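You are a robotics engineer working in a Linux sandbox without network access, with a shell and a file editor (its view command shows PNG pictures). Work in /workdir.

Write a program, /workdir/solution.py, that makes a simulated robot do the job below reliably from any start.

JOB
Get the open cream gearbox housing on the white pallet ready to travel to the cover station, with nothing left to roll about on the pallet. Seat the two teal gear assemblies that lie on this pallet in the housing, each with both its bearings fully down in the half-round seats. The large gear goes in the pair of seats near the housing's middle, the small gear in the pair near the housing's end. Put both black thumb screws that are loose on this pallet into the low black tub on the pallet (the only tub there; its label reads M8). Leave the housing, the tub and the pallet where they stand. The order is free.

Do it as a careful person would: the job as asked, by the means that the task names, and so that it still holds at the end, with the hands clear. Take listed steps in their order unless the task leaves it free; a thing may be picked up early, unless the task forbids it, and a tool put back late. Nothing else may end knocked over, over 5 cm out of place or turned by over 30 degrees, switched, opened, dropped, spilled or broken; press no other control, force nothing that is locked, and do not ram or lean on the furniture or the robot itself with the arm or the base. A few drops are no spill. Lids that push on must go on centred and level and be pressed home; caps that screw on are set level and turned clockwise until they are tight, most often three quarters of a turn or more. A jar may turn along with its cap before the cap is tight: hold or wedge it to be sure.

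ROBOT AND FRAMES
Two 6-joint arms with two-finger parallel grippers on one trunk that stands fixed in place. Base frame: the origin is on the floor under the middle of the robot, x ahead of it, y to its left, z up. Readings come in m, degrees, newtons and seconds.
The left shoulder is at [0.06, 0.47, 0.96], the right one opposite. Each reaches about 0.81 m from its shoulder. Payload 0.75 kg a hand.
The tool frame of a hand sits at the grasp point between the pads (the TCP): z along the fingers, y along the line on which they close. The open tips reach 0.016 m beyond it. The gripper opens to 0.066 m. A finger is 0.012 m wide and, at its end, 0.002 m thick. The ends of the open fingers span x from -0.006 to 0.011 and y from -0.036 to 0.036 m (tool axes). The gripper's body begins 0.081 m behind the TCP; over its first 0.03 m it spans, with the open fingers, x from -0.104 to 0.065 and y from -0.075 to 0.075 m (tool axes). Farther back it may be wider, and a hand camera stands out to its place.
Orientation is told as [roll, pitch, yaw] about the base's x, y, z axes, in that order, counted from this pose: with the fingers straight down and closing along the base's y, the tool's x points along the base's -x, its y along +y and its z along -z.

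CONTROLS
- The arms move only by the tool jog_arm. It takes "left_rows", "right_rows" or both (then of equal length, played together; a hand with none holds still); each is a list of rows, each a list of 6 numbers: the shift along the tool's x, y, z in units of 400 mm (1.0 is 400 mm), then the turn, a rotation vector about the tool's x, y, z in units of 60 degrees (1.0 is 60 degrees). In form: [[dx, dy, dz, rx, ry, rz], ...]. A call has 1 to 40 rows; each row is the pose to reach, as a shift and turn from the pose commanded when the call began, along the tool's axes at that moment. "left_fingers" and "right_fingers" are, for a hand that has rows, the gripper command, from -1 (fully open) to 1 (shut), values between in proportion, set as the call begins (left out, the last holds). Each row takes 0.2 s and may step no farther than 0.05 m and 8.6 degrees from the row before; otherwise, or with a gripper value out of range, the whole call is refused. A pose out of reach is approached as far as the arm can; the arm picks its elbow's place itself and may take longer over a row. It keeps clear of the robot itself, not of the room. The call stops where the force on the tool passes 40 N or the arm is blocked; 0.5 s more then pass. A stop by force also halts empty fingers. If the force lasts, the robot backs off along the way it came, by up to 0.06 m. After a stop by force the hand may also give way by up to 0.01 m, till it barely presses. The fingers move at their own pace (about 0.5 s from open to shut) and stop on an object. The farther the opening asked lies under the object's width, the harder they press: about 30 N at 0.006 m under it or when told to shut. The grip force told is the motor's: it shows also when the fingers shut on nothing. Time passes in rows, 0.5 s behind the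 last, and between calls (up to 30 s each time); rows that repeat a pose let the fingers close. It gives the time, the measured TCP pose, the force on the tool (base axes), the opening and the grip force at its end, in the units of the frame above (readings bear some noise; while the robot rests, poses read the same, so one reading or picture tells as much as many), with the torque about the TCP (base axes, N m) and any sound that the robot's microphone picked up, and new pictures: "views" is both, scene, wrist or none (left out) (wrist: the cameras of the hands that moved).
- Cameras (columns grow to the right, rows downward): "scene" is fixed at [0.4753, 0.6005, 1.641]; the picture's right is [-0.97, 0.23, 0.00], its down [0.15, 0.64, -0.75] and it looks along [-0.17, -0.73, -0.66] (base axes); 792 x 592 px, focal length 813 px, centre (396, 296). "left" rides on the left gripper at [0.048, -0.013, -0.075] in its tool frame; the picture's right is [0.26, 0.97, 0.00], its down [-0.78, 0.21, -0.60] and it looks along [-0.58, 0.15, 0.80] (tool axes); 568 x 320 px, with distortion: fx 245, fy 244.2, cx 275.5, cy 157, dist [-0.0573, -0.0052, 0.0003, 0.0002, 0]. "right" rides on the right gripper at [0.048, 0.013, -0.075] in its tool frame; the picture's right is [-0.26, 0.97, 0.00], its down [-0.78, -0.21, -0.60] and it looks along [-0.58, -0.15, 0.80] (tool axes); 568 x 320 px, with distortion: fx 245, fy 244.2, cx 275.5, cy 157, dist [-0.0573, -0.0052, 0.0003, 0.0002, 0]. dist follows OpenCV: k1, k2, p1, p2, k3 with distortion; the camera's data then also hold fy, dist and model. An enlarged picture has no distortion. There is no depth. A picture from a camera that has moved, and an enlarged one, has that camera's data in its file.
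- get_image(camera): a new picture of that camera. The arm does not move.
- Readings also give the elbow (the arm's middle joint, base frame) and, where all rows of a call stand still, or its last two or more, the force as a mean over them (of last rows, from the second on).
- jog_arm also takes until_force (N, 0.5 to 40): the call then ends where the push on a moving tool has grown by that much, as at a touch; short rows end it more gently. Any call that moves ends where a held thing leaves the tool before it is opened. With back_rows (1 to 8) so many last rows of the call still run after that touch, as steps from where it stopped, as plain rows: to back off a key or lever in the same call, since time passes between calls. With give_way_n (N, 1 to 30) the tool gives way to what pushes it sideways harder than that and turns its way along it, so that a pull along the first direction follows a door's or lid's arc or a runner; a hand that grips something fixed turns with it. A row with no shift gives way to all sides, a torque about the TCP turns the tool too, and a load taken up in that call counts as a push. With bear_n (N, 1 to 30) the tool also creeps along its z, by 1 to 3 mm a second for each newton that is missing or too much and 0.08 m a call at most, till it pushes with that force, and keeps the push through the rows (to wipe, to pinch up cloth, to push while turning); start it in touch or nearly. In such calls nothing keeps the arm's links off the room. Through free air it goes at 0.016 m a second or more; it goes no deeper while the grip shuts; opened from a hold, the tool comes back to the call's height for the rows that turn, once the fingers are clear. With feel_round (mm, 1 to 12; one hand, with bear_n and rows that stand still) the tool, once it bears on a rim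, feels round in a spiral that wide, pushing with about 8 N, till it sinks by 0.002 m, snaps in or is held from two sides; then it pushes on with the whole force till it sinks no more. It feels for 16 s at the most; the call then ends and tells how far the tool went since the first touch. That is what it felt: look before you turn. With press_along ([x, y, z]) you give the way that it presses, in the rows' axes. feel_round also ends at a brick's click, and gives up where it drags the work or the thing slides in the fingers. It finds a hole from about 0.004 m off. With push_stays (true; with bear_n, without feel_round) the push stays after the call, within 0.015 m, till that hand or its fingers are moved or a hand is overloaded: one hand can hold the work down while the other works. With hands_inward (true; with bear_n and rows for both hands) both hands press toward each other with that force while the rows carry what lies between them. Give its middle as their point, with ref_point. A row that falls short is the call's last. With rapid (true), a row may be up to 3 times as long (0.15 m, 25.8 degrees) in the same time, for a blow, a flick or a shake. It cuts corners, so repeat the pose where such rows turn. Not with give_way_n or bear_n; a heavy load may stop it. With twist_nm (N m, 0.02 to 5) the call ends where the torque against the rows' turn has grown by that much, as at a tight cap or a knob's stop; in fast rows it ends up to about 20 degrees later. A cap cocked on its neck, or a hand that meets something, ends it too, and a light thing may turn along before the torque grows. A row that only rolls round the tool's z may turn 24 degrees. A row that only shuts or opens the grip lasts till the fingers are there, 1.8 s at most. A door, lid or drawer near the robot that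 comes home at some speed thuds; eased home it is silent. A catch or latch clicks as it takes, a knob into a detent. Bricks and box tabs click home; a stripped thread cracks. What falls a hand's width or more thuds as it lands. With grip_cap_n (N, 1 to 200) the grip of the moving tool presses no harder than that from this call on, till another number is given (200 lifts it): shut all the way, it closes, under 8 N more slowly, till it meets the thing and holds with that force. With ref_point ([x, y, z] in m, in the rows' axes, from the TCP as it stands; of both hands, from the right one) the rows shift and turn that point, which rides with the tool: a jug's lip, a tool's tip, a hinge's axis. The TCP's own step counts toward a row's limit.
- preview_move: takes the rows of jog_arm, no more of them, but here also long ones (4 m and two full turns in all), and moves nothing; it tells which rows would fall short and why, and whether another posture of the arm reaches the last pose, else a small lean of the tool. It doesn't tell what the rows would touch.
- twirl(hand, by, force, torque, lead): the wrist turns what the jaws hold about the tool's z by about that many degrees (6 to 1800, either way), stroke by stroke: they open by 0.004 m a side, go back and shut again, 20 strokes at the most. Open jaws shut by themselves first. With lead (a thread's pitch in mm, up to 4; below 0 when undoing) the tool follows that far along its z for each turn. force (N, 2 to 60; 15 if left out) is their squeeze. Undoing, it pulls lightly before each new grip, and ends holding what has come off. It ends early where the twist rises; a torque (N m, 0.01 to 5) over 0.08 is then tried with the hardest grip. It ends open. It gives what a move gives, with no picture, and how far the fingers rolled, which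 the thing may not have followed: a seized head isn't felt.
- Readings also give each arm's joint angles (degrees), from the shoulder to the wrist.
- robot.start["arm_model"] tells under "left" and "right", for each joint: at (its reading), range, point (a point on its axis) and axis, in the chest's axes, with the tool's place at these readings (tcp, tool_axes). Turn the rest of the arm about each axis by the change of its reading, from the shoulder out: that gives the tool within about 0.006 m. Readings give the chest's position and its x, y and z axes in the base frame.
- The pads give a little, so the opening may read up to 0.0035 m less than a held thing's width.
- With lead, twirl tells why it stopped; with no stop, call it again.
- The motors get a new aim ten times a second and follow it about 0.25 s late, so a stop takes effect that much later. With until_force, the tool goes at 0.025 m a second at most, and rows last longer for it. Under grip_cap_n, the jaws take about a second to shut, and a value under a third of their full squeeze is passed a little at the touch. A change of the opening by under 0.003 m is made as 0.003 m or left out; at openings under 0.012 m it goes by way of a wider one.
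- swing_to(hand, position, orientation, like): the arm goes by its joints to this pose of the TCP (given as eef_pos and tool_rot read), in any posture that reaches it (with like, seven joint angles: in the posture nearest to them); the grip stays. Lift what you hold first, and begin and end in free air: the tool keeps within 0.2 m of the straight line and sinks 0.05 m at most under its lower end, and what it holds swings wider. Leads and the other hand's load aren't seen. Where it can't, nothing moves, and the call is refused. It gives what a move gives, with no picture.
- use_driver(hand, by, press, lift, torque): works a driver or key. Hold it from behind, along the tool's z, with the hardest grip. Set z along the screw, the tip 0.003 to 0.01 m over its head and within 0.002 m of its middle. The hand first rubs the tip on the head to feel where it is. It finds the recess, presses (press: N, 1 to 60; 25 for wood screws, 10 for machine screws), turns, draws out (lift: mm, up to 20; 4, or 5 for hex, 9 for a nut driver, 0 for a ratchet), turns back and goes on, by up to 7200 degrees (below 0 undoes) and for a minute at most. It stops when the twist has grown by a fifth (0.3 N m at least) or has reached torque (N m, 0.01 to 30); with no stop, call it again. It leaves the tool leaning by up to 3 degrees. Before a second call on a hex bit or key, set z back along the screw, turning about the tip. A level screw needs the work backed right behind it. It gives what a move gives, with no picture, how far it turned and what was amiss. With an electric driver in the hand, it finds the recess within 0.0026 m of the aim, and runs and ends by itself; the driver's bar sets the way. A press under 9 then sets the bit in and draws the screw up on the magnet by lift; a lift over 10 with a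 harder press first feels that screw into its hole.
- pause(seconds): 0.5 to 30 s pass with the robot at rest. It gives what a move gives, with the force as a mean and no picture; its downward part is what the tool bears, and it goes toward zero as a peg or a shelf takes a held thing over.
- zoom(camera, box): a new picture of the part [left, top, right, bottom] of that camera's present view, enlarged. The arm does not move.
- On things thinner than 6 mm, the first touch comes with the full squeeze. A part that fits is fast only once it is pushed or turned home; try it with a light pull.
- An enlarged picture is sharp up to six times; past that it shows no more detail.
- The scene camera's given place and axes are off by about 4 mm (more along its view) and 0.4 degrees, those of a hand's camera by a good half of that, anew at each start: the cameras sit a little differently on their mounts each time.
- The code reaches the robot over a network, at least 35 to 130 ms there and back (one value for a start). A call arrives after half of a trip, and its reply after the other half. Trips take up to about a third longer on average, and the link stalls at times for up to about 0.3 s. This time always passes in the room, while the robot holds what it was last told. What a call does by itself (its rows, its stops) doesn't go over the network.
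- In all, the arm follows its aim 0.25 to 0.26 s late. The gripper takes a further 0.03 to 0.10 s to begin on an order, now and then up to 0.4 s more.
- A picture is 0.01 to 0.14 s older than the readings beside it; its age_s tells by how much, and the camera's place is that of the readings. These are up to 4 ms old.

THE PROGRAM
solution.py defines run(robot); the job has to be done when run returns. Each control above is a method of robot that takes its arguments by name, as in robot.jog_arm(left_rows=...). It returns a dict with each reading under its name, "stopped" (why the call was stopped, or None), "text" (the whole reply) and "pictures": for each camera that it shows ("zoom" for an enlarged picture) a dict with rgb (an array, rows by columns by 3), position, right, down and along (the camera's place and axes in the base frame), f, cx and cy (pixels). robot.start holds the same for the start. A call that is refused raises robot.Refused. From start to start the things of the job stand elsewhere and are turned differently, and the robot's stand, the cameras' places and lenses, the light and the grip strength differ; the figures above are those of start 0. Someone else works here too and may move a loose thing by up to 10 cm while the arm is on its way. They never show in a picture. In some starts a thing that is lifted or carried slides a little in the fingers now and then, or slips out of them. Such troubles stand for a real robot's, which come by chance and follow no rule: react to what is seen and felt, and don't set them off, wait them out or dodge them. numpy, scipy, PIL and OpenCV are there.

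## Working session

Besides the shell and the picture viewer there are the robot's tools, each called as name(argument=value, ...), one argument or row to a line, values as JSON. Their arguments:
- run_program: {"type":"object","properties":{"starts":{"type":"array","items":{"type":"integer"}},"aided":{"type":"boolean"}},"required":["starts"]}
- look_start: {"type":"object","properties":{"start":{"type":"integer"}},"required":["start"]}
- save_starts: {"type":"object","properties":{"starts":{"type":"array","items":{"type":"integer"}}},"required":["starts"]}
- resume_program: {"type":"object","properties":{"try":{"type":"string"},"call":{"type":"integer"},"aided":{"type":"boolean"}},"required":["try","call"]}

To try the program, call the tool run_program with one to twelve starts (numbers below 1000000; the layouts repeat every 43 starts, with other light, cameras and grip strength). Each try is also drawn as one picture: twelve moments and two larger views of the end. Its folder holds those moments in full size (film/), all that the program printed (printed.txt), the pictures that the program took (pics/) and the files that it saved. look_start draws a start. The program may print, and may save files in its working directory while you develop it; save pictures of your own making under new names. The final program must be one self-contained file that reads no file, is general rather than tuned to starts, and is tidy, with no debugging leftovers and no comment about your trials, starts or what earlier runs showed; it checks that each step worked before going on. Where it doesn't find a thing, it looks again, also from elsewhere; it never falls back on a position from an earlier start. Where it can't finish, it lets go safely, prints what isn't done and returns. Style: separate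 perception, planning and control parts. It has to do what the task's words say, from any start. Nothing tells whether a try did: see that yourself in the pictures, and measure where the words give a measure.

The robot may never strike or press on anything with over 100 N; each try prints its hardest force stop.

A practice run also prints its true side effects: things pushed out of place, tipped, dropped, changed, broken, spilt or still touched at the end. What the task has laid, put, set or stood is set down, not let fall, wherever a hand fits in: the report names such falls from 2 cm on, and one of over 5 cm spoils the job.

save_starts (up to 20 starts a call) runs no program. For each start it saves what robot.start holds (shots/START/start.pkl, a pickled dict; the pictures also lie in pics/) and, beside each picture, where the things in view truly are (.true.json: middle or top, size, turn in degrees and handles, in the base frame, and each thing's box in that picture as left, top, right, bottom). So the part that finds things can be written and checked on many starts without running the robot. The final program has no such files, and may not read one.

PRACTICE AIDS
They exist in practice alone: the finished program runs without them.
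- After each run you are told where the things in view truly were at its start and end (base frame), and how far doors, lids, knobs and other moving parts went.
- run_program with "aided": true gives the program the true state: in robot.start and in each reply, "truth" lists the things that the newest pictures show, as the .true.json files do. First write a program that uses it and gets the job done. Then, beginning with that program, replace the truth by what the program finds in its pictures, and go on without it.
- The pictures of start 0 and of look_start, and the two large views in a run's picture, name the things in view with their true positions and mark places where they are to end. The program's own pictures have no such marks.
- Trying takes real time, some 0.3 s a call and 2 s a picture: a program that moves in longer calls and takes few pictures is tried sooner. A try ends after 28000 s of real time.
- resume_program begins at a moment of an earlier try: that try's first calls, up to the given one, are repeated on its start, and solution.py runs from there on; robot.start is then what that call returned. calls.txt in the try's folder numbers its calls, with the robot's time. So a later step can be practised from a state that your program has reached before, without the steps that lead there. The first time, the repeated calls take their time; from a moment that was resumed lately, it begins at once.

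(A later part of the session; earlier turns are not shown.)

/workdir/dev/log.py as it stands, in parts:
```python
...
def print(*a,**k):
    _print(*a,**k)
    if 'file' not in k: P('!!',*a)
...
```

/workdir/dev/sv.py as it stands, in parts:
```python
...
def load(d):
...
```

```bash
cd /workdir/runs && for s in 1007 1011 1013; do echo "#### $s"; grep -v '^  mv\|settled\|confirm' 033_start$s/log.txt | cut -c1-210 | awk '/== take (large|small)/{exit} {print}' | head -90; done
```

```text
#### 1007
find housing  True 0.94/535 0.61/346 0.21/116 [398.2  58.  998. ] 0.7s
find tub  True 0.76/160 0.75/159 0.60/133 [588.8  83.3 919.8] 3.6s
find large gear  True 0.77/262 0.66/223 0.50/198 [581.5 198.7 966. ] 1.9s
find small gear  True 0.76/283 0.66/244 0.00/0 [430.9 223.3 944. ] 1.0s
find thumb screw  True 0.97/60 0.93/14 0.93/13 [342.1 209.8 948.5] 0.6s
find thumb screw  False 0.93/14 0.81/13 0.63/19  0.6s
scene 0 t9 housi 0.96/549 [-0.3 -0.3 -0.7] missing ['thumb screw']
look 1 t29 housi 0.95/337 [-1.5  0.8  8.9] | tub 0.88/111 [0.4 0.8 0.5] | -small 0.61/36 [0.1 0.2 0.5] | thumb 0.86/75 [1.2 0.3 0.3]  off [ 3.1 -3.1 -1.2 -1.7  1.3  2.2]  0.7s
find thumb screw  True 1.00/69 0.57/17 0.53/20 [300.5 -57.2 948.4] 0.6s
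== take thumb screw left t44
look 2 t55 housi 0.95/402 [-0.8  5.2 -2.1] | small 0.81/91 [-0.  -0.1  1. ]  off [-0.7 -3.3  0.  -2.   0.5  2.4]  0.5s
look 3 t59 housi 1.00/49 [ 0.3 -0.1  2.4] | small 0.86/76 [-0.2  0.9 -2.1] | thumb 1.00/54 [-0.9 -0.2 -0.9]  off [-0.2 -4.1  1.6 -1.7  0.7  2.6]  0.3s
look 4 t62 small 0.77/70 [ 0.2 -0.   0.2] | -thumb 0.00/0 [0. 0. 0.]  off [ 0.  -3.9  1.5 -1.8  0.7  2.7]  0.2s
find thumb screw  False 0.74/20 0.74/14 0.65/17  0.3s
find thumb screw fallen False 0.95/40 0.65/24 0.00/0  0.9s
!! Setback: the thumb screw is not where it was.
find thumb screw  False 0.64/39 0.87/13 0.65/17  0.8s
find thumb screw fallen True 0.83/72 0.73/53 0.72/54 [319.2 158.1 925.4] 4.9s
scene 5 t78 housi 0.96/550 [0.1 0.2 0. ] | tub 0.74/156 [ 0.1 -0.1 -0.2] | large 0.76/259 [-0.  -0.1  0.2] | small 0.77/289 [-0.  -0.2 -0.1] | -thumb 0.56/31 [ 0.6 -1.   0.1] missing []
== take thumb screw left t78
look 6 t103 housi 0.94/358 [-0.5 -0.5 -0.8] | tub 1.00/35 [0.3 0.1 0.4] | thumb 0.95/36 [-1.  -1.1  0.6]  off [ 0.1 -2.5  0.8 -2.   1.   2.1]  0.4s
look 7 t107 thumb 0.94/51 [ 0.7  0.2 -0.5]  off [-0.7 -2.6  0.7 -1.8  1.3  2.2]  0.1s
look 8 t110 thumb 0.74/40 [ 0.1  0.1 -0.4]  off [-0.6 -2.5  1.  -1.8  1.3  2.3]  0.2s
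look 9 t112 thumb 0.83/45 [-0.1  0.1  0. ]  off [-0.5 -2.5  1.  -1.8  1.3  2.4]  0.2s
look 10 t114 *thumb 0.78/32 [-0.3 -0.8 -0.6]  off [-0.4 -2.4  1.  -1.8  1.3  2.4]  0.1s
look 11 t118 *thumb 0.84/36 [ 0.  -0.   0.5]  off [-0.5 -2.5  1.  -1.9  1.3  2.3]  0.1s
== put thumb screw left t118
  rest 3.0 [-27.5 -12.    0.  150.8] [569.4  77.4 959.7] sp28 
look 12 t136 -*thumb 0.74/25 [0.2 0.1 1.1] | housi 0.95/113 [-1.4  2.4  4. ] | tub 0.95/121 [-0.   0.1 -1.8]  off [ 1.9 -2.4  3.8 -1.9  0.8  2.4]  0.3s
  rest 3.3 [-27.5 -12.    0.  150.8] [569.9  76.4 959.1] sp26 
look 13 t140 *thumb 0.86/30 [0.3 0.2 1.3] | tub 1.00/121 [0.  0.6 0.3]  off [ 2.1 -2.7  3.6 -1.8  1.1  2.4]  0.2s
  rest 3.5 [-27.5 -12.    0.  150.8] [569.6  76.6 958.9] sp28 
find thumb screw  True 0.91/49 1.00/12 0.61/37 [328.2 161.4 948.5] 0.9s
scene 14 t158 housi 0.96/545 [ 0.3 -0.2  0.1] | tub 0.71/150 [-0.4  0.   0.1] | large 0.75/253 [0.  0.  0.1] | small 0.76/282 [-0.1 -0.1 -0. ] | thumb 0.92/80 [-0.  -0.2 -0.2] missing []
== take thumb screw left t158
look 15 t178 housi 0.96/381 [ 0.2 -0.6  0.7] | tub 1.00/30 [0.3 0.6 0.2] | small 0.83/186 [0.2 0.2 1.1]  off [-1.1 -3.1 -0.1 -2.5  0.6  2.2]  0.4s
look 16 t181 housi 0.97/105 [-0.3  1.   0.6] | thumb 1.00/60 [ 0.7 -0.2 -0. ] | -thumb 0.04/2 [-0.   0.4  0. ]  off [-1.1 -3.7 -0.5 -2.4  1.   2.4]  0.4s
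!! Setback: the thumb screw is not where it was.
find thumb screw  True 0.91/49 1.00/12 0.57/35 [328.  161.5 948.5] 0.7s
scene 17 t197 housi 0.96/546 [0.2 0.  0. ] | tub 0.69/146 [-0.  -0.1  0.1] | large 0.74/253 [-0.  -0.   0.1] | small 0.75/279 [-0.1 -0.  -0.1] | thumb 0.92/80 [-0.1 -0.  -0.1] missing []
== take thumb screw right t197
look 18 t217 housi 0.97/354 [ 2.  -1.   1.6] | -tub 0.58/19 [0.5 0.8 0.2] | large 0.82/45 [-0.1  0.  -0. ] | small 0.79/188 [ 0.4 -0.1  0. ] | thumb 0.79/42 [0.2 0.6 0.5] | -thumb 0.07/3 [0.1 0.  0. ]  off [ 4.
look 19 t221 small 0.90/38 [-0.2  0.3  0.3] | thumb 1.00/67 [0.9 1.1 0.2] | -thumb 0.02/1 [0.1 0.  0. ]  off [ 3.9 -4.6 -3.1 -2.7 -0.1  1. ]  0.4s
!! Setback: the thumb screw is not where it was.
find thumb screw  True 0.92/49 0.85/17 1.00/12 [327.3 162.7 948.5] 0.8s
scene 20 t237 housi 0.96/548 [0.  0.1 0. ] | tub 0.68/143 [0.  0.  0.1] | large 0.75/255 [ 0.  -0.1  0. ] | small 0.75/280 [ 0. -0. -0.] | thumb 0.95/83 [-0.2 -0.2 -0. ] missing []
== take thumb screw right t237
look 21 t258 housi 0.98/331 [-0.7 -0.7 -0.1] | -tub 0.56/23 [0.6 1.  0.3] | large 0.75/57 [-0.1  0.   0.1] | small 0.82/204 [-0.2 -0.1 -0.1]  off [ 3.4 -3.3 -3.2 -2.5 -0.1  1.3]  0.6s
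look 22 t262 small 0.86/43 [-0.2  0.3  0.4] | thumb 0.97/64 [ 0.4  1.  -0.5] | -thumb 0.02/1 [ 0.7 -0.8  0. ]  off [ 3.7 -4.7 -3.  -2.7 -0.3  0.9]  0.5s
!! Setback: the thumb screw is not where it was.
find thumb screw  False 0.70/38 1.00/13 0.63/37  0.7s
find thumb screw fallen False 0.80/61 0.79/58 0.60/53  4.5s
scene 23 t279 housi 0.96/545 [ 0.  0. -0.] | tub 0.73/154 [-0.  -0.   0.1] | large 0.77/262 [-0.1  0.   0.1] | small 0.77/289 [-0.1  0.  -0.1] | thumb 0.97/84 [-0.1  0.1 -0. ] missing []
== take thumb screw left t279
look 24 t300 housi 0.91/353 [ 0.1 -0.5 -0.3] | small 0.86/89 [0.3 0.2 0.1]  off [-1.8 -2.4  0.6 -1.8  0.4  2.2]  0.3s
look 25 t304 housi 0.94/73 [-0.1  0.4  1.6] | thumb 0.80/74 [ 0.   0.1 -1.4]  off [-2.  -3.1  0.6 -1.7  0.5  2.6]  0.3s
look 26 t307 -housi 0.81/25 [ 0.2 -0.3  0. ] | thumb 0.90/82 [-0.3  0.1 -0.6]  off [-1.8 -3.1  0.8 -1.7  0.5  2.7]  0.3s
look 27 t310 thumb 0.91/79 [ 0.1 -0.2 -0.4]  off [-1.6 -3.1  1.  -1.7  0.4  2.8]  0.2s
look 28 t312 *thumb 0.90/56 [-0.  -0.9  0.2]  off [-1.6 -3.1  1.1 -1.7  0.4  2.8]  0.2s
look 29 t315 *thumb 0.90/55 [-0.1 -0.1 -0.6] | housi 0.87/34 [ 0.   0.4 -0.5]  off [-1.7 -3.4  1.5 -1.7  0.5  2.7]  0.3s
== put thumb screw left t315
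  rest 4.6 [-28.2 -22.4   0.  -13.9] [591.7  59.  945.2] sp30 
look 30 t329 *thumb 0.90/55 [ 0.3 -0.4 -0.2] | tub 0.90/108 [1.4 0.6 3. ]  off [-1.3 -4.2  1.7 -1.8  1.2  1.8]  0.2s
  rest 4.5 [-28.2 -22.4   0.  -13.9] [592.   59.2 945.3] sp31 
look 31 t333 *thumb 0.79/50 [-0.7  0.7  0.3] | tub 1.00/91 [ 0.1 -0.9 -0.4]  off [-1.2 -3.6  2.  -1.8  1.4  1.7]  0.2s
  rest 4.7 [-28.2 -22.4   0.  -13.9] [592.   59.1 945.3] sp30 
find thumb screw  False 0.78/42 0.86/12 0.79/11  0.7s
find thumb screw fallen False 0.78/58 0.72/49 0.65/55  4.3s
scene 32 t354 housi 0.96/547 [ 0.1  3.8 -0. ] | tub 0.76/156 [ 1.3  6.  -0.3] | large 0.77/261 [ 0.  -5.9  0.2] | small 0.80/299 [ 0.2  4.4 -0.1] missing []
#### 1011
find housing  True 0.94/529 0.20/113 0.20/116 [403.1 -36.  998. ] 0.8s
find tub  True 0.84/174 0.50/104 0.50/104 [591.6 -59.9 920.2] 2.8s
find large gear  True 0.85/291 0.75/258 0.47/150 [578.7 107.5 966. ] 1.8s
find small gear  True 0.87/235 0.87/235 0.72/208 [429.6 132.9 944. ] 0.7s
find thumb screw  True 0.97/71 0.84/70 0.53/43 [ 377.6 -167.7  948.5] 0.6s
find thumb screw  True 0.84/70 0.51/22 0.47/38 [351.4 155.8 948.5] 0.5s
scene 0 t17 housi 0.98/548 [-0.4  0.5 -1.1] missing []
== take thumb screw right t17
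look 1 t36 housi 0.98/404 [-6.8 -4.4 -4.3] | tub 1.00/27 [ 9.3 -2.9  4.8]  off [ 1.  -2.3  2.3  0.6  4.  -5. ]  0.3s
look 2 t40 housi 1.00/26 [-1.4  1.4  0.4] | thumb 1.00/54 [-1.7  1.1 -1.1]  off [ 1.8  1.3  3.6  1.1  3.8 -6. ]  0.2s
look 3 t42 thumb 1.00/54 [-0.2 -0.3 -0.8]  off [ 2.4  1.3  4.1  1.   3.8 -6.2]  0.1s
look 4 t45 thumb 1.00/54 [ 0.  -0.5  0.6]  off [ 2.7  1.2  3.4  1.   3.8 -6.3]  0.1s
look 5 t46 *thumb 0.90/38 [-0.8  0.7  0.9]  off [ 2.8  1.2  3.4  1.   3.8 -6.3]  0.1s
look 6 t48 *thumb 0.86/37 [0.  0.  0.1] | housi 1.00/51 [ 0.6 -0.5  1.8]  off [ 1.4  0.4  2.7  0.8  3.9 -6.1]  0.2s
== put thumb screw right t48
  rest 3.1 [  28.7  -21.7    0.  -163.9] [598.2 -65.1 955.8] sp32 
look 7 t55 *thumb 0.84/37 [-0.1 -0.4  1.3] | tub 0.88/118 [ 0.5 -0.1 -0.5] | large 0.80/65 [ 0.5 -0.2  1.3] | small 0.92/57 [-1.  -0.7  0.9]  off [ 1.3 -2.4  0.7  3.   4.5 -4.9]  0.4s
  rest 3.6 [  28.7  -21.7    0.  -163.9] [597.7 -65.1 960. ] sp31 
look 8 t59 *thumb 0.84/37 [-0.1 -0.   0.3] | tub 0.91/106 [-0.5  0.1 -0.1] | large 0.82/74 [-0.5  0.2 -0.2]  off [ 1.8 -3.2  0.4  3.3  4.6 -4.8]  0.2s
  rest 3.6 [  28.7  -21.7    0.  -163.9] [597.7 -65.3 960. ] sp31 
find thumb screw  False 0.49/40 0.45/28 0.00/0  0.8s
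find thumb screw fallen False 0.71/29 0.63/37 0.59/39  4.1s
scene 9 t78 housi 0.98/551 [-0.1  0.1 -0.3] | tub 0.71/148 [ 0.  -0.1  0.6] | large 0.84/286 [-0.1  0.1 -0.1] | small 0.86/232 [0.2 0.  0.1] | thumb 0.78/65 [-0.   0.2 -0.1] missing []
== take thumb screw right t78
look 10 t99 housi 0.96/215 [ 0.2  0.1 -0.3] | tub 1.00/33 [-0.2  0.1 -0.3] | large 0.71/42 [0.  0.1 0.1] | small 0.83/268 [ 1.8 -1.1  0.2]  off [ 4.5 -4.2 -2.8  3.8  4.4 -4.7]  0.5s
look 11 t102 small 0.76/120 [ 0.2  0.  -0.6] | thumb 0.90/69 [ 1.1 -0.6 -0.5]  off [ 5.3 -4.7 -2.2  3.7  4.4 -4.9]  0.3s
look 12 t105 small 0.81/121 [ 0.7 -0.2 -0.2] | -thumb 0.00/0 [-0.1  0.1  0. ]  off [ 4.8 -4.7 -1.9  3.7  4.4 -4.9]  0.3s
find thumb screw  False 0.89/8 0.89/8 0.54/22  0.3s
find thumb screw fallen False 0.97/32 0.50/39 0.00/0  1.1s
!! Setback: the thumb screw is not where it was.
find thumb screw  False 0.57/28 0.55/23 0.47/38  0.7s
find thumb screw fallen False 0.63/55 0.56/51 0.74/17  3.5s
find thumb screw  False 0.57/28 0.55/23 0.47/38  0.7s
find thumb screw fallen False 0.63/55 0.56/51 0.74/17  4.0s
scene 13 t123 housi 0.97/545 [ 0.   0.2 -0.2] | tub 0.72/150 [ 0.2 -0.1  0.4] | large 0.83/283 [-0.1 -0.  -0.1] | small 0.87/235 [ 0. -0.  0.] missing ['thumb screw']
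look 14 t142 housi 0.80/169 [-0.9  0.4  2. ] | -tub 0.49/34 [-0.2  0.6 -0.6] | large 0.69/160 [ 0.  -0.2  0.7] | small 0.72/224 [ -8.5 -13.1  -1.5]  off [ 4.9  7.6 -3.5  3.1 -0.9 -0.5]  0.9s
find thumb screw  False 0.59/32 0.80/12 0.51/18  0.7s
find thumb screw fallen True 0.84/73 0.63/55 0.00/0 [348.4  86.1 925. ] 2.9s
== take thumb screw right t159
look 15 t169 housi 0.96/328 [-0.7  0.2  0.5] | large 0.74/81 [ 0.3 -0.2  0.1] | small 0.79/165 [-0.2 -0.1  0.1]  off [ 1.3 -3.6 -2.5  4.2  2.3 -5.1]  0.4s
look 16 t173 small 0.87/104 [ 0.5 -0.2 -0.8] | thumb 0.99/87 [ 0.9  0.4 -1. ]  off [ 1.3 -3.7 -1.7  3.9  2.3 -4.9]  0.2s
look 17 t176 small 0.85/115 [ 0.1 -0.4  0.1] | thumb 0.90/79 [-0.4 -0.1 -0.2]  off [ 0.7 -3.2 -1.4  3.5  2.4 -5.2]  0.3s
look 18 t182 small 0.72/78 [0.4 2.7 0.6] | thumb 0.95/84 [0.3 2.6 0.1]  off [ 0.2 -6.8 -1.8  3.7  3.  -5.3]  0.3s
look 19 t186 *thumb 0.90/60 [0.9 0.1 1.2] | -small 0.27/35 [-0.5  1.4  1. ]  off [-0.2 -6.1 -1.8  3.7  2.5 -5.2]  0.2s
look 20 t188 *thumb 0.98/65 [ 0.1 -0.   0. ] | -small 0.68/96 [-1.2  5.1  1.2]  off [-0.3 -5.7 -1.8  3.6  2.5 -5.1]  0.2s
== put thumb screw right t188
  rest 5.2 [ 28.8 -21.7   0.   16. ] [596.7 -64.1 946.4] sp27 
look 21 t204 *thumb 0.78/52 [ 0.2  0.1 -0.2] | tub 0.81/101 [-0.2  1.5  1. ] | large 0.77/138 [-0.8 -1.5  1.6]  off [-0.3 -2.7  0.5  3.4  4.4 -4.7]  0.3s
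  rest 5.1 [ 28.8 -21.7   0.   16. ] [596.6 -63.9 946.5] sp28 
look 22 t207 *thumb 0.87/59 [ 1.7  0.3 -0.9] | tub 0.75/89 [0.2 0.  0.1] | large 0.78/77 [ 0.3 -0.2 -0.4]  off [-0.3 -2.8  0.7  3.4  4.6 -4.6]  0.3s
  rest 4.9 [ 28.8 -21.7   0.   15.9] [596.6 -63.9 946.5] sp30 
find thumb screw  False 0.58/37 0.56/28 0.55/27  0.7s
find thumb screw fallen False 0.82/53 0.66/57 0.62/55  4.0s
scene 23 t229 housi 0.97/546 [ 0.   4.5 -0.2] | tub 0.71/148 [ 0.1 -0.3  0.3] | large 0.81/278 [-0.2 -5.2 -0.5] | small 0.87/243 [0.1 4.2 0.3] missing []
#### 1013
find housing  True 0.95/530 0.18/100 0.18/104 [391.6 -47.6 998. ] 0.9s
find tub  True 0.88/184 0.66/41 0.53/90 [576.2 -61.5 919.7] 2.9s
find large gear  True 0.84/290 0.75/257 0.39/117 [567.3  94.3 966.1] 2.2s
find small gear  True 0.84/203 0.71/185 0.30/30 [417.9 117.7 944. ] 0.9s
find thumb screw  True 0.90/71 0.70/58 0.57/39 [ 291.8 -159.2  948.5] 0.7s
find thumb screw  False 0.69/57 0.57/39 0.48/24  0.6s
scene 0 t17 housi 0.97/546 [-0.2  0.2 -0.3] missing ['thumb screw']
look 1 t35 tub 0.98/169 [ 3.6 -5.4  3.2] | large 0.57/130 [2.9 4.  4. ] | small 0.87/81 [-1.1  1.6 -0. ]  off [-5.2  0.9  0.3  1.1  1.   1.2]  0.5s
find thumb screw  False 0.00/0 0.00/0 0.40/23  0.6s
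look 2 t41 housi 0.82/281 [-0.1  1.2  1.9] | tub 0.93/62 [ 1.   1.2 -0. ] | large 0.75/54 [-0.  -0.3 -0.6] | small 0.71/223 [-0.4  2.5  1.1] | -thumb 0.63/40 [ 0.7 -0.6  0.7]  off [-2.4  0.9  0.3  1.9  0.5  0.5
find thumb screw  False 0.73/19 0.58/33 0.57/24  0.7s
look 3 t61 housi 0.97/84 [ 0.7 -0.8  0.3] | tub 0.96/206 [ 2.9  0.3 -1.5] | large 0.64/233 [-0.5  0.  -0.6] | small 0.78/89 [-0.2  0.   0.4]  off [-2.7  0.3  2.9 -0.5  0.3 -0. ]  0.9s
find thumb screw  False 0.51/21 0.45/20 0.00/0  0.6s
look 4 t68 housi 0.96/332 [ 1.2 -0.9  2.6] | small 0.72/91 [0.2 0.  0.2] | thumb 0.90/52 [ 1.4 -0.6  0.3]  off [-2.1  0.1  0.8 -0.3  0.4  0.1]  0.3s
find thumb screw  True 0.75/65 0.74/35 1.00/10 [337.3 104.9 948.5] 0.7s
== take thumb screw right t68
look 5 t84 housi 0.90/417 [ 0.9 -0.4  0.7] | small 0.89/63 [-0.3  0.2  0.2] | -thumb 0.58/43 [-0.4 -0.4  0.5]  off [-3.1  1.6  0.2 -0.3  0.1  0. ]  0.4s
look 6 t87 housi 1.00/51 [ 0.5  0.  -0.2] | thumb 1.00/54 [ 0.8  0.5 -1.6]  off [-3.1  1.8  1.5 -0.4  0.   0. ]  0.2s
look 7 t90 housi 0.96/23 [0.3 0.4 0. ] | -thumb 0.09/5 [-1.6 -1.6  0.1]  off [-3.2  1.5  1.4 -0.3  0.   0.1]  0.3s
find thumb screw  False 0.59/43 0.50/27 0.47/30  0.4s
find thumb screw fallen True 0.91/79 0.76/65 0.73/61 [309.6 -77.8 928. ] 1.4s
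!! Setback: the thumb screw is not where it was.
scene 8 t107 housi 0.97/544 [ 0.2 -0.1 -0.1] | tub 0.89/185 [-0.4  0.1 -0.2] | large 0.80/274 [-0.1  0.2  0.2] | small 0.85/204 [ 0.3 -0.2  0. ] | thumb 1.00/29 [-0.6 -0.8  0.1] missing []
== take thumb screw right t107
look 9 t127 housi 0.98/363 [ 0.2 -1.2  1.9] | large 0.67/36 [ 0.  -0.1 -0.1] | small 0.79/216 [-0.2  0.1 -0.1]  off [-4.   2.7 -0.1 -0.2  0.   0.1]  0.5s
look 10 t130 housi 1.00/27 [0.3 0.1 0.5] | small 0.79/104 [0.3 0.7 1.2] | thumb 0.91/70 [ 1.   1.  -0.8]  off [-4.9  2.3 -1.  -0.1  0.1  0.1]  0.4s
look 11 t134 small 0.80/99 [-0.1 -0.2  0.1] | thumb 0.97/67 [ 0.2  0.  -1. ]  off [-5.   2.4 -0.6 -0.   0.2  0.1]  0.3s
look 12 t137 small 0.80/102 [-0.1  0.1  0.5] | thumb 0.96/55 [-0.5  0.3 -0.3]  off [-5.   2.4 -0.9 -0.1  0.3  0.1]  0.3s
look 13 t140 *thumb 0.88/37 [0.9 0.4 0.7] | small 0.86/101 [ 0.2 -0.1  0.3]  off [-5.1  2.4 -1.  -0.1  0.3  0.1]  0.2s
look 14 t143 -*thumb 0.70/26 [ 0.3  0.2 -0.5] | small 0.72/110 [-0.1 -0.   0. ]  off [-5.   2.5 -0.9 -0.1  0.3  0.1]  0.2s
== put thumb screw right t143
  rest 3.9 [  33.8  -24.9    0.  -165.8] [593.4 -27.1 964.1] sp32 
look 15 t162 -*thumb 0.59/24 [-0.  -0.2  1.1] | housi 1.00/57 [ 0.7 -0.9 -0.3] | tub 0.93/148 [-2.2  0.3  0. ] | large 0.57/85 [ 0.2 -0.2 -0.2] | small 0.82/129 [-0.1 -0.1 -0.3]  off [-3.3  2.  -1.   0.3 -0.3 -
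  rest 4.1 [  33.8  -24.9    0.  -165.8] [593.4 -27.1 964.2] sp29 
look 16 t166 -*thumb 0.39/16 [ 0.1 -0.   0.1] | tub 0.90/90 [0.1 0.4 1. ] | large 0.76/152 [-0.   0.5 -0.6] | small 0.70/59 [-0.1  0.   0. ]  off [-3.6  1.3 -1.5  0.6 -0.4 -0.2]  0.4s
  rest 4.2 [  33.8  -24.9    0.  -164.6] [602.4 -39.3 964.3] sp28 
find thumb screw  False 0.75/62 0.50/12 0.00/0  0.7s
find thumb screw fallen False 0.67/61 0.67/61 0.67/56  3.5s
scene 17 t188 housi 0.96/537 [-0.1  0.3  0. ] | tub 0.88/183 [ 0.6 -0.1 -0.2] | large 0.77/264 [-0.3  0.1  0.1] | small 0.87/208 [ 0.2 -0.5  0. ] missing []
== take thumb screw right t188
look 18 t207 housi 0.96/330 [-0.5  0.3 -1. ] | large 0.79/70 [ 0.4 -0.2  0.6] | small 0.67/80 [-0.4  0.5  0.7] | thumb 1.00/27 [ 0.7 -1.8  0.2]  off [-3.1  2.6 -1.   0.  -0.3  0.1]  0.6s
look 19 t210 housi 0.96/47 [-0.5 -0.3  0.3] | thumb 0.85/76 [ 0.3  0.3 -0.7]  off [-3.2  2.2 -0.7 -0.1 -0.2  0.1]  0.2s
look 20 t213 -housi 0.87/26 [-0.2 -0.2 -0.2] | thumb 0.88/78 [-0.3 -0.2 -0.5]  off [-3.2  2.1 -0.5 -0.1 -0.2  0.1]  0.2s
look 21 t216 thumb 0.76/68 [-0.4  0.1 -0.1]  off [-3.3  1.9 -0.5 -0.1 -0.1  0.1]  0.2s
look 22 t219 *thumb 0.88/63 [ 0.4 -0.5  1.8]  off [-3.2  2.  -0.5 -0.1 -0.1  0.1]  0.1s
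look 23 t221 *thumb 0.94/68 [ 0.1 -0.2 -1.1] | -housi 0.44/12 [-0.3 -0.1  0. ]  off [-3.2  2.1 -0.5 -0.1 -0.1  0.1]  0.3s
== put thumb screw right t221
  rest 4.7 [ 26.2 -32.8   0.   -0.2] [594.1 -27.3 939.4] sp30 
look 24 t234 *thumb 0.99/71 [ 0.8  0.5 -0.1] | tub 0.79/88 [1.5 3.7 0.5] | large 0.68/152 [ 0.7  4.3 -1.4]  off [-1.8 -6.3  0.8  0.2 -0.   0.2]  0.3s
  rest 5.3 [ 26.2 -32.9   0.   -0.2] [594.9 -26.9 943.9] sp26 
look 25 t239 *thumb 0.86/62 [-1.4 -1.   0.4] | tub 0.89/76 [0.4 0.8 0.2] | -large 0.57/16 [ 0.1 -0.1 -0.3]  off [-2.2 -7.1  0.5  0.3 -0.2  0.2]  0.3s
  rest 4.8 [ 26.2 -32.9   0.   -0.2] [595.  -26.8 939.4] sp24 
find thumb screw  False 0.58/48 0.68/15 0.52/23  0.8s
find thumb screw fallen False 0.68/62 0.68/62 0.64/54  3.8s
scene 26 t263 housi 0.96/540 [0.  7.5 0.1] | tub 0.89/185 [-1.3  0.7 -0.1] | large 0.77/263 [ 0.4 -2.9  0. ] | small 0.85/200 [ 0.3 -2.3 -0.1] missing []
```

```bash
cd /workdir/runs && cat ../dev/flip.py | head -30; for s in 1010 1015; do echo "#### $s"; grep -v '^  mv\|settled\|confirm' 033_start$s/log.txt | cut -c1-170 | awk '/== take large/{p=1} p{print}' | head -32; done; ls 033_start1010/film
```

```text
from v4 import *
import _all
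def side_grip(arm,gear,obst,side):
    full=_all.gear_grips
    T=full(gear.shape); keep=np.sign(T[0][:,0,1])==side
    _all.gear_grips=lambda s:[v[keep] for v in T]
    try: return plan_gear_grip(arm,gear,obst)
    finally: _all.gear_grips=full
def rest_cost(arm,gear,g,place,obst,keep):
    shape=gear.shape
    if place[:3,0]@gear.pose[:3,0]<0: place=turned(place,np.pi*Z)
    if not keep: place=turned(place,np.pi*Z)
    roll=np.arange(0,360,3)*DEG
    tools=place@pose_of(axes=rotation(times(roll,X)))@inverse(g.hold); tools=tools[tools[:,2,2]<-.35]
    costs=0.8*(norm((apply(tools,TIPS)-place[:3,3])[:,:2])/(15*MM))**2
    r=best_grip(arm,tools,g.hold,width_between_fingers(shape,g.hold)+12*MM,costs,obst,headroom=28*MM)
    return r.cost if r else 99
for k in range(32):
    B,pal=layout(k)
    if not all(n in B for n in('housing','tub','small','large')): print(k,'incomplete'); continue
    H=B['housing']; out=[]
    for name in('small','large'):
        gear=B[name]; obst=[H,B['tub']]+([B['large']] if name=='small' else [Body(SMALL_GEAR,seat_of(H,SMALL_GEAR).pose)])
        for a in ARMS.values():
            s=''
            for side in(1,-1):
                g=side_grip(a,gear,obst,side)
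                if g: s+=' g%.1f k%.1f f%.1f |'%(g.cost,*(rest_cost(a,gear,g,seat_of(H,gear.shape).pose,obst,kp) for kp in(1,0)))
                else: s+=' - |'
            if 'g' in s: out.append(name[0]+a.name[0].upper()+s)
#### 1010
== take large gear left t258
look 33 t272 housi 0.98/350 [0.2 0.3 0.1] | tub 0.83/159 [-1.4  0.5 -0.5] | large 0.75/221 [ 0.3 -0.5  0.3] | small 0.67/158 [ 0.4 -0.7  0.1]  off [-3.1  1.8 -5.2  1.2 -0
look 34 t277 housi 0.96/191 [-0.1  0.1 -0.1] | tub 0.74/79 [-0.2  0.3  0.3] | large 0.61/190 [ 0.1 -0.6 -0.3] | -small 0.75/24 [ 0.1 -0.  -0.1]  off [-3.7  1.3 -4.   1.  
look 35 t280 housi 0.99/108 [0.  0.4 0.5] | tub 0.69/74 [0.2 0.3 0.3] | large 0.56/144 [-0.7  0.   0.1]  off [-4.   0.9 -4.3  1.1 -0.3 -1.8]  0.6s
look 36 t283 housi 1.00/66 [0.1 0.  0.2] | tub 0.71/80 [0.3 0.3 0.6] | large 0.69/133 [-0.  -0.2 -0.6]  off [-4.4  0.6 -4.1  1.2 -0.3 -1.8]  0.5s
look 37 t285 *large 0.65/133 [ 0.3  1.5 -0.6] | housi 1.00/69 [ 0.  -0.   0.3] | tub 0.72/83 [0.4 0.5 0.6]  off [-4.6  0.2 -4.4  1.3 -0.3 -1.8]  0.4s
look 38 t287 *large 0.73/152 [-0.  -0.   0.2] | housi 0.96/154 [-0.2 -0.4  0.4] | tub 0.69/83 [-0.7 -0.9 -0.6] | small 0.69/45 [ 0.3  0.  -0.3]  off [-3.9  1.3 -4.   1.4 
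== put large gear left t287
  rest 3.6 [-22.1  -0.6   0.  -42.3] [441.6  24.9 998.2] sp38 [181.9 123.4  -1.8 180.7 136.8  -0.5]
look 39 t304 *large 0.76/158 [ 0.2 -0.  -0.3] | housi 0.95/224 [2.  1.  1.5] | tub 0.88/46 [-0.2 -0.2 -0.3]  off [-1.2  3.6 -2.6  1.8 -0.1 -1.3]  0.4s
== set_down large gear left t304
  rest 3.6 [-22.6  -0.5   0.  -42.2] [441.6  25.  998.3] sp39 [-102.5   46.9   73.  -102.5   47.7   72.9]
look 40 t307 *large 0.77/159 [0.1 0.  0.1] | housi 0.75/99 [ 0.7 -0.   0.1] | tub 0.94/92 [-0.8 -0.1  0.2]  off [-1.   3.4 -3.   2.   0.  -1.3]  0.4s
  rest 3.6 [-23.   -0.2   0.  -42.4] [441.7  25.  998.3] sp40 [-6.4  3.8 48.5 -6.4  3.9 47.6]
look 41 t315 *large 0.74/151 [-0.2 -0.  -0. ] | housi 0.87/104 [-0.5  0.2  0.1] | tub 0.81/43 [-0.1  0.3  0. ]  off [-1.3  3.4 -3.1  2.   0.1 -1.4]  0.6s
  bearings large [-1.  -1.9  6.  -1.  -1.5  5.8] True
look 42 t317 *large 0.64/134 [0.1 0.  0. ] | housi 0.93/112 [-0.2 -0.4 -0.1] | -tub 0.75/33 [-0.   0.2 -0.1]  off [-1.3  3.4 -3.   2.   0.1 -1.4]  0.7s
  bearings large [ 0.9 -0.8  1.5  0.9 -0.8  1. ] True
look 43 t324 housi 0.94/175 [ 0.5 -0.  -0.4] | tub 0.86/55 [-0.1  0.1  0.1] | small 0.77/127 [-0.1 -0.3 -0.3] | large 0.68/155 [-0.6  1.1 -0.9]  off [-1.3  3.2 -2.5  1.9 
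look 44 t328 housi 0.96/266 [-0.3  0.4  0. ] | tub 0.90/105 [-0.6  0.2  0.1] | small 0.60/121 [ 0.2  0.3 -0.1] | large 0.56/148 [ 0.2 -0.2 -0.5]  off [-0.9  2.9 -2.4  1.8
find thumb screw  False 0.46/39 0.45/17 0.45/38  0.8s
find thumb screw fallen False 0.64/46 0.60/36 0.54/47  3.2s
scene 45 t338 housi 0.96/319 [-0.4  0.3  0. ] | tub 0.89/177 [ 1.4 -0.7  0.1] | small 0.65/155 [-0.9  0.7  0.1] | large 0.57/115 [ 0.  -0.1 -0.1] missing []
  bearings large [ 0.9 -0.2 -0.1  0.9  0.2  0.1] True
  bearings small [-0.1 -0.2 -0.5 -0.1  0.3 -0.5] True
  bearings large [ 0.9 -0.2 -0.1  0.9  0.2  0.1] True
  bearings small [-0.1 -0.2 -0.5 -0.1  0.3 -0.5] True
!! Both gears are seated, and both screws are in the tub.
end t338 calls 111 cpu 78
#### 1015
== take large gear left t253
look 36 t268 housi 0.95/387 [-0.9  1.9  2.4] | tub 0.90/169 [-0.5  1.5  1. ] | large 0.78/206 [-0.  -0.8 -0. ] | small 0.68/155 [-0.1 -0.5  0.3]  off [ 0.3 -4.7 -7.7  2.6
look 37 t271 housi 0.96/221 [ 0.1  0.  -0.5] | tub 0.99/76 [-0.1  0.5 -0.2] | large 0.68/219 [-0.2 -0.7  0. ] | small 0.95/37 [ 0.3 -0.4  0.8]  off [ 0.2 -5.  -7.4  2.5 -
look 38 t274 housi 0.99/115 [ 0.  -0.   0.2] | tub 0.97/73 [-0.1  0.4  0. ] | large 0.72/204 [-0.1 -0.3 -0.2]  off [-0.4 -5.3 -7.1  2.6 -1.1 -2.1]  0.5s
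look 39 t278 housi 1.00/57 [ 0.3 -0.1 -0.2] | tub 1.00/72 [0.2 0.3 0.3] | large 0.73/169 [ 0.4  0.  -0.2]  off [-1.  -5.5 -6.8  2.6 -1.2 -2.2]  0.5s
look 40 t279 *large 0.72/162 [-0.   0.6  0.2] | housi 1.00/59 [ 0.2 -0.  -0.1] | tub 1.00/73 [-0.1  0.1  0.2]  off [-1.1 -5.5 -6.8  2.6 -1.2 -2.2]  0.4s
look 41 t284 *large 0.69/169 [-0.2  0.1  0.2] | housi 0.98/170 [-0.1 -0.4  0.3] | tub 0.91/94 [-0.2  0.2  0.8] | small 0.91/29 [ 0.1 -0.1 -0. ]  off [-0.3 -5.3 -7.3  2.7 
== put large gear left t284
  rest 1.9 [ -7.7   1.1   0.  -49.1] [446.1 120.5 998.4] sp46 [180.4 125.   -3.5 180.3 129.   -3.8]
look 42 t303 *large 0.76/168 [-0.2 -3.   0.2] | housi 0.96/220 [ 1.4 -0.9  0.4] | tub 0.87/47 [0.5 0.3 0.7] | -small 0.58/31 [-0.1  0.  -0.2]  off [ 3.4  0.1 -1.2  2.  -1
== set_down large gear left t303
  rest 2.2 [ -6.4   0.7   0.  -49.8] [446.1 120.5 998.4] sp45 [-103.3   -4.1   75.5 -103.3   -4.6   76. ]
look 43 t307 *large 0.72/151 [-0.1  0.1  0.5] | housi 0.74/91 [ 0.3 -0.5 -0.3] | tub 0.87/82 [-0.6  0.8  0.5]  off [ 3.3 -0.7 -0.9  2.2 -1.  -1.7]  0.4s
  rest 2.2 [ -4.2   0.7   0.  -49.4] [446.1 120.5 998.4] sp41 [-3.2  1.3 48.3 -3.2  2.  47.4]
look 44 t318 *large 0.74/167 [ 0.2  1.1 -3.1] | housi 0.95/122 [ 0.3 -0.5 -0.4] | tub 0.92/56 [-0.2  0.2  0.4] | small 0.84/38 [ 0.3  0.7 -0.1]  off [ 3.4 -0.4 -0.5  2.1 
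  bearings large [ 1.2  2.6 15.5  1.2  2.1 14.7] True
look 45 t320 *large 0.63/146 [-0.  -0.5 -0.3] | housi 0.93/128 [ 0.1 -0.3 -0.2] | tub 0.93/39 [-0.   0.1  0.3] | small 0.67/42 [ 0.3  0.3 -0.3]  off [ 3.5 -0.3 -0.4  2.  
  bearings large [ 0.1 -0.5  1.5  0.1 -0.7  1.6] True
look 46 t326 housi 0.96/241 [-0.3  0.3 -0.4] | tub 0.94/75 [-0.2 -0.6  0.5] | small 0.72/165 [ 0.1 -0.5  0.1] | large 0.56/151 [ 0.6 -0.5 -4.5]  off [ 3.4 -0.3 -0.2  1.9 
look 47 t332 housi 0.96/287 [ 0.1  0.2 -0.3] | tub 0.95/63 [ 0.1 -0.   0.1] | small 0.63/129 [-0.1 -0.2  0.2] | large 0.51/121 [-0.7  0.7  0.1]  off [ 4.  -0.3  0.1  1.9 
find thumb screw  False 0.52/28 0.52/28 0.00/0  0.6s
find thumb screw fallen False 0.63/43 0.59/41 0.55/50  3.7s
scene 48 t341 housi 0.89/384 [-0.7  0.3  0. ] | tub 0.82/174 [ 1.1 -0.7 -0.2] | small 0.68/201 [-0.5  0.  -0. ] | large 0.50/160 [-1.6  1.2  0.1] missing []
  bearings large [-0.6  0.2 -2.1 -0.6 -0.  -3.2] True
  bearings small [-0.8  0.4 -0.8 -0.8 -0.1 -0.8] True
  bearings large [-0.6  0.2 -2.1 -0.6 -0.  -3.2] True
  bearings small [-0.8  0.4 -0.8 -0.8 -0.1 -0.8] True
!! Both gears are seated, and both screws are in the tub.
end t341 calls 109 cpu 72
00_0s.png
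01_12s.png
02_50s.png
03_72s.png
04_95s.png
05_120s.png
06_161s.png
07_190s.png
08_226s.png
09_258s.png
10_320s.png
11_338s.png
```

View /workdir/runs/033_start1010/film.png

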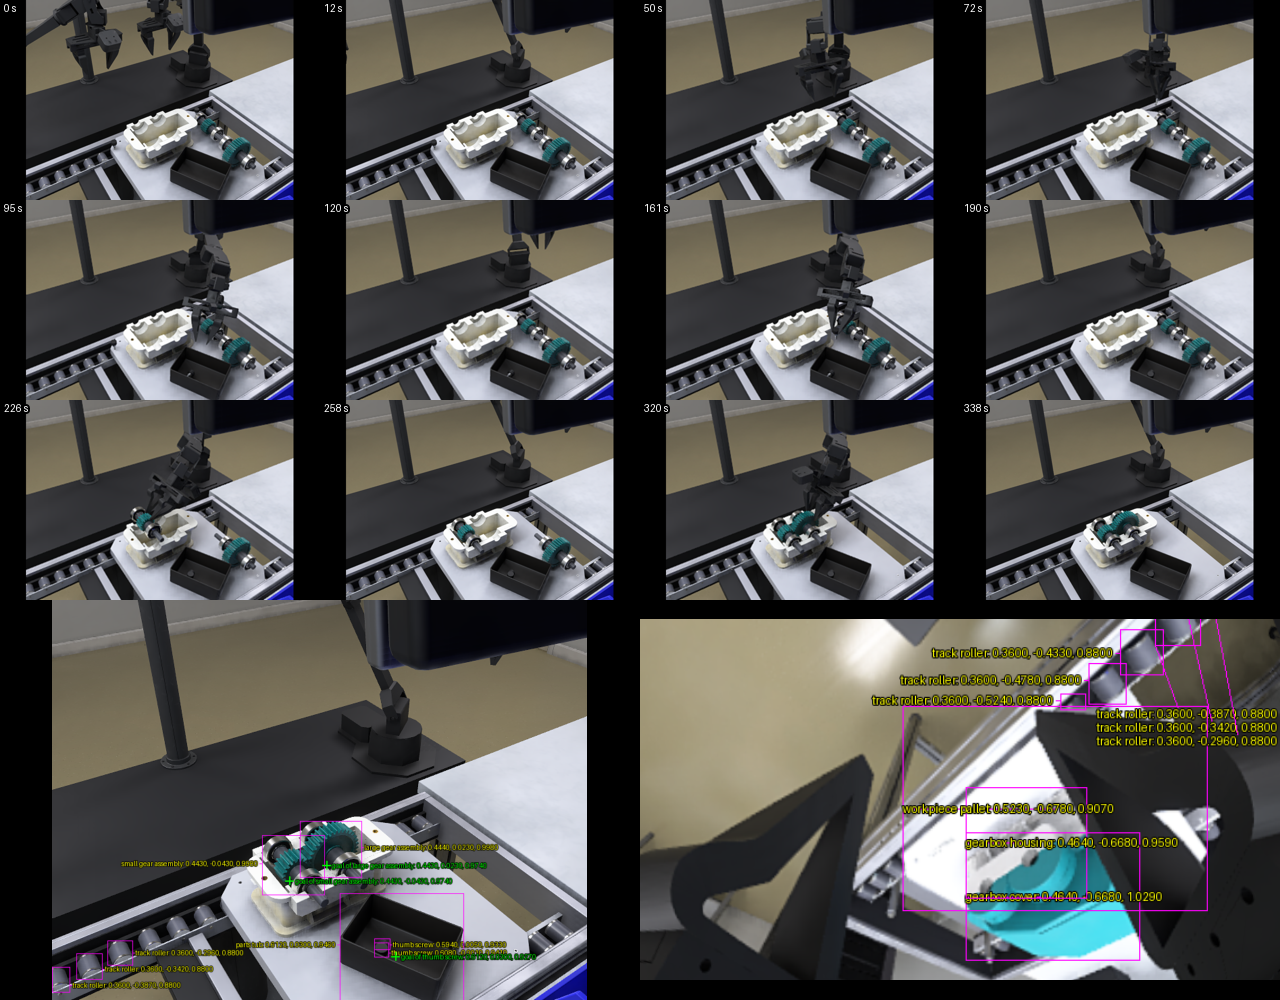

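```bash
cd /workdir/runs && python - <<'E'
import pickle,numpy as np,glob
np.set_printoptions(precision=2,suppress=True)
for s in (1010,1015,1009):
    REC,M=pickle.load(open(f'033_start{s}/rec.pkl','rb'))
    print('##',s)
    for r in REC:
        g=[(p[:3,0],seen) for n,p,seen in r['things'] if n=='large gear']
        if r['load'] and r['load'][0]=='large gear':
            print(r['n'],'held x',(r['reported']@r['load'][1])[:3,0],'tool y',r['reported'][:3,1])
        elif g and g[0][1] and r['n']%3==0: print(r['n'],g[0][0])
E
grep 'find large' 033_start10*/log.txt | cut -c1-120
```

```text
## 1010
21 [ 1.  0. -0.]
33 [ 1.  0. -0.]
36 [ 1.    0.02 -0.  ]
37 held x [ 0.98  0.2  -0.02] tool y [-0.98 -0.18  0.01]
38 held x [ 0.98  0.19 -0.  ] tool y [-0.98 -0.17 -0.  ]
39 held x [-1.   -0.02  0.  ] tool y [1.   0.02 0.01]
40 held x [-1.   -0.03 -0.01] tool y [1.   0.02 0.01]
41 held x [-1.   -0.03  0.  ] tool y [1.   0.02 0.  ]
42 held x [-1.   -0.03 -0.  ] tool y [1.   0.03 0.01]
## 1015
21 [ 1.   -0.   -0.01]
36 [ 1.   -0.   -0.01]
39 [ 1.   -0.   -0.01]
40 held x [ 1.    0.09 -0.03] tool y [-0.99 -0.1   0.03]
41 held x [ 1.    0.08 -0.03] tool y [-1.   -0.1   0.02]
42 held x [-1.   -0.03  0.03] tool y [ 1.    0.02 -0.04]
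43 held x [-1.   -0.02  0.01] tool y [ 1.    0.02 -0.02]
44 held x [-1.   -0.03  0.01] tool y [ 1.    0.03 -0.02]
45 held x [-1.   -0.03  0.02] tool y [ 1.    0.03 -0.03]
## 1009
21 [-1. -0.  0.]
24 [-1. -0.  0.]
33 [-1.    0.01  0.  ]
36 held x [-0.98 -0.19  0.03] tool y [-0.99 -0.17  0.03]
37 held x [-0.98 -0.18  0.03] tool y [-0.99 -0.17  0.03]
38 held x [-1.    0.04  0.03] tool y [-1.    0.06  0.03]
39 held x [-1.    0.04  0.03] tool y [-1.    0.05  0.03]
40 held x [-1.    0.04  0.05] tool y [-1.    0.05  0.05]
41 held x [-1.    0.04  0.04] tool y [-1.    0.04  0.03]
42 held x [-1.    0.05  0.03] tool y [-1.    0.05  0.03]
43 held x [-1.    0.03  0.04] tool y [-1.    0.04  0.04]
44 held x [-1.    0.04  0.04] tool y [-1.    0.04  0.04]
45 held x [-1.    0.04  0.04] tool y [-1.    0.04  0.04]
46 held x [-1.    0.03  0.05] tool y [-1.    0.04  0.04]
48 [-1. -0.  0.]
033_start1007/log.txt:find large gear  True 0.77/262 0.66/223 0.50/198 [581.5 198.7 966. ] 1.9s
033_start1007/log.txt:find large gear  False 0.31/44 0.27/36 0.25/35  1.3s
033_start1007/log.txt:find large gear  False 0.00/0 0.00/0 0.00/0  1.5s
033_start1008/log.txt:find large gear  True 0.83/282 0.75/252 0.46/168 [579.1 112.1 966. ] 2.2s
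033_start1009/log.txt:find large gear  True 0.65/206 0.58/184 0.30/66 [621.  158.5 965.9] 2.5s
033_start1010/log.txt:find large gear  True 0.61/207 0.60/205 0.27/63 [628.7 154.2 966. ] 2.1s
033_start1011/log.txt:find large gear  True 0.85/291 0.75/258 0.47/150 [578.7 107.5 966. ] 1.8s
033_start1012/log.txt:find large gear  True 0.75/274 0.64/237 0.48/181 [578.5  98.2 966.1] 2.1s
033_start1013/log.txt:find large gear  True 0.84/290 0.75/257 0.39/117 [567.3  94.3 966.1] 2.2s
033_start1014/log.txt:find large gear  True 0.74/296 0.71/281 0.46/142 [620.1 147.9 966. ] 1.6s
033_start1015/log.txt:find large gear  True 0.65/223 0.47/164 0.43/153 [632.5 249.8 966. ] 2.2s
033_start1016/log.txt:find large gear  True 0.86/293 0.74/250 0.42/152 [571.7  92.6 966. ] 1.7s
```

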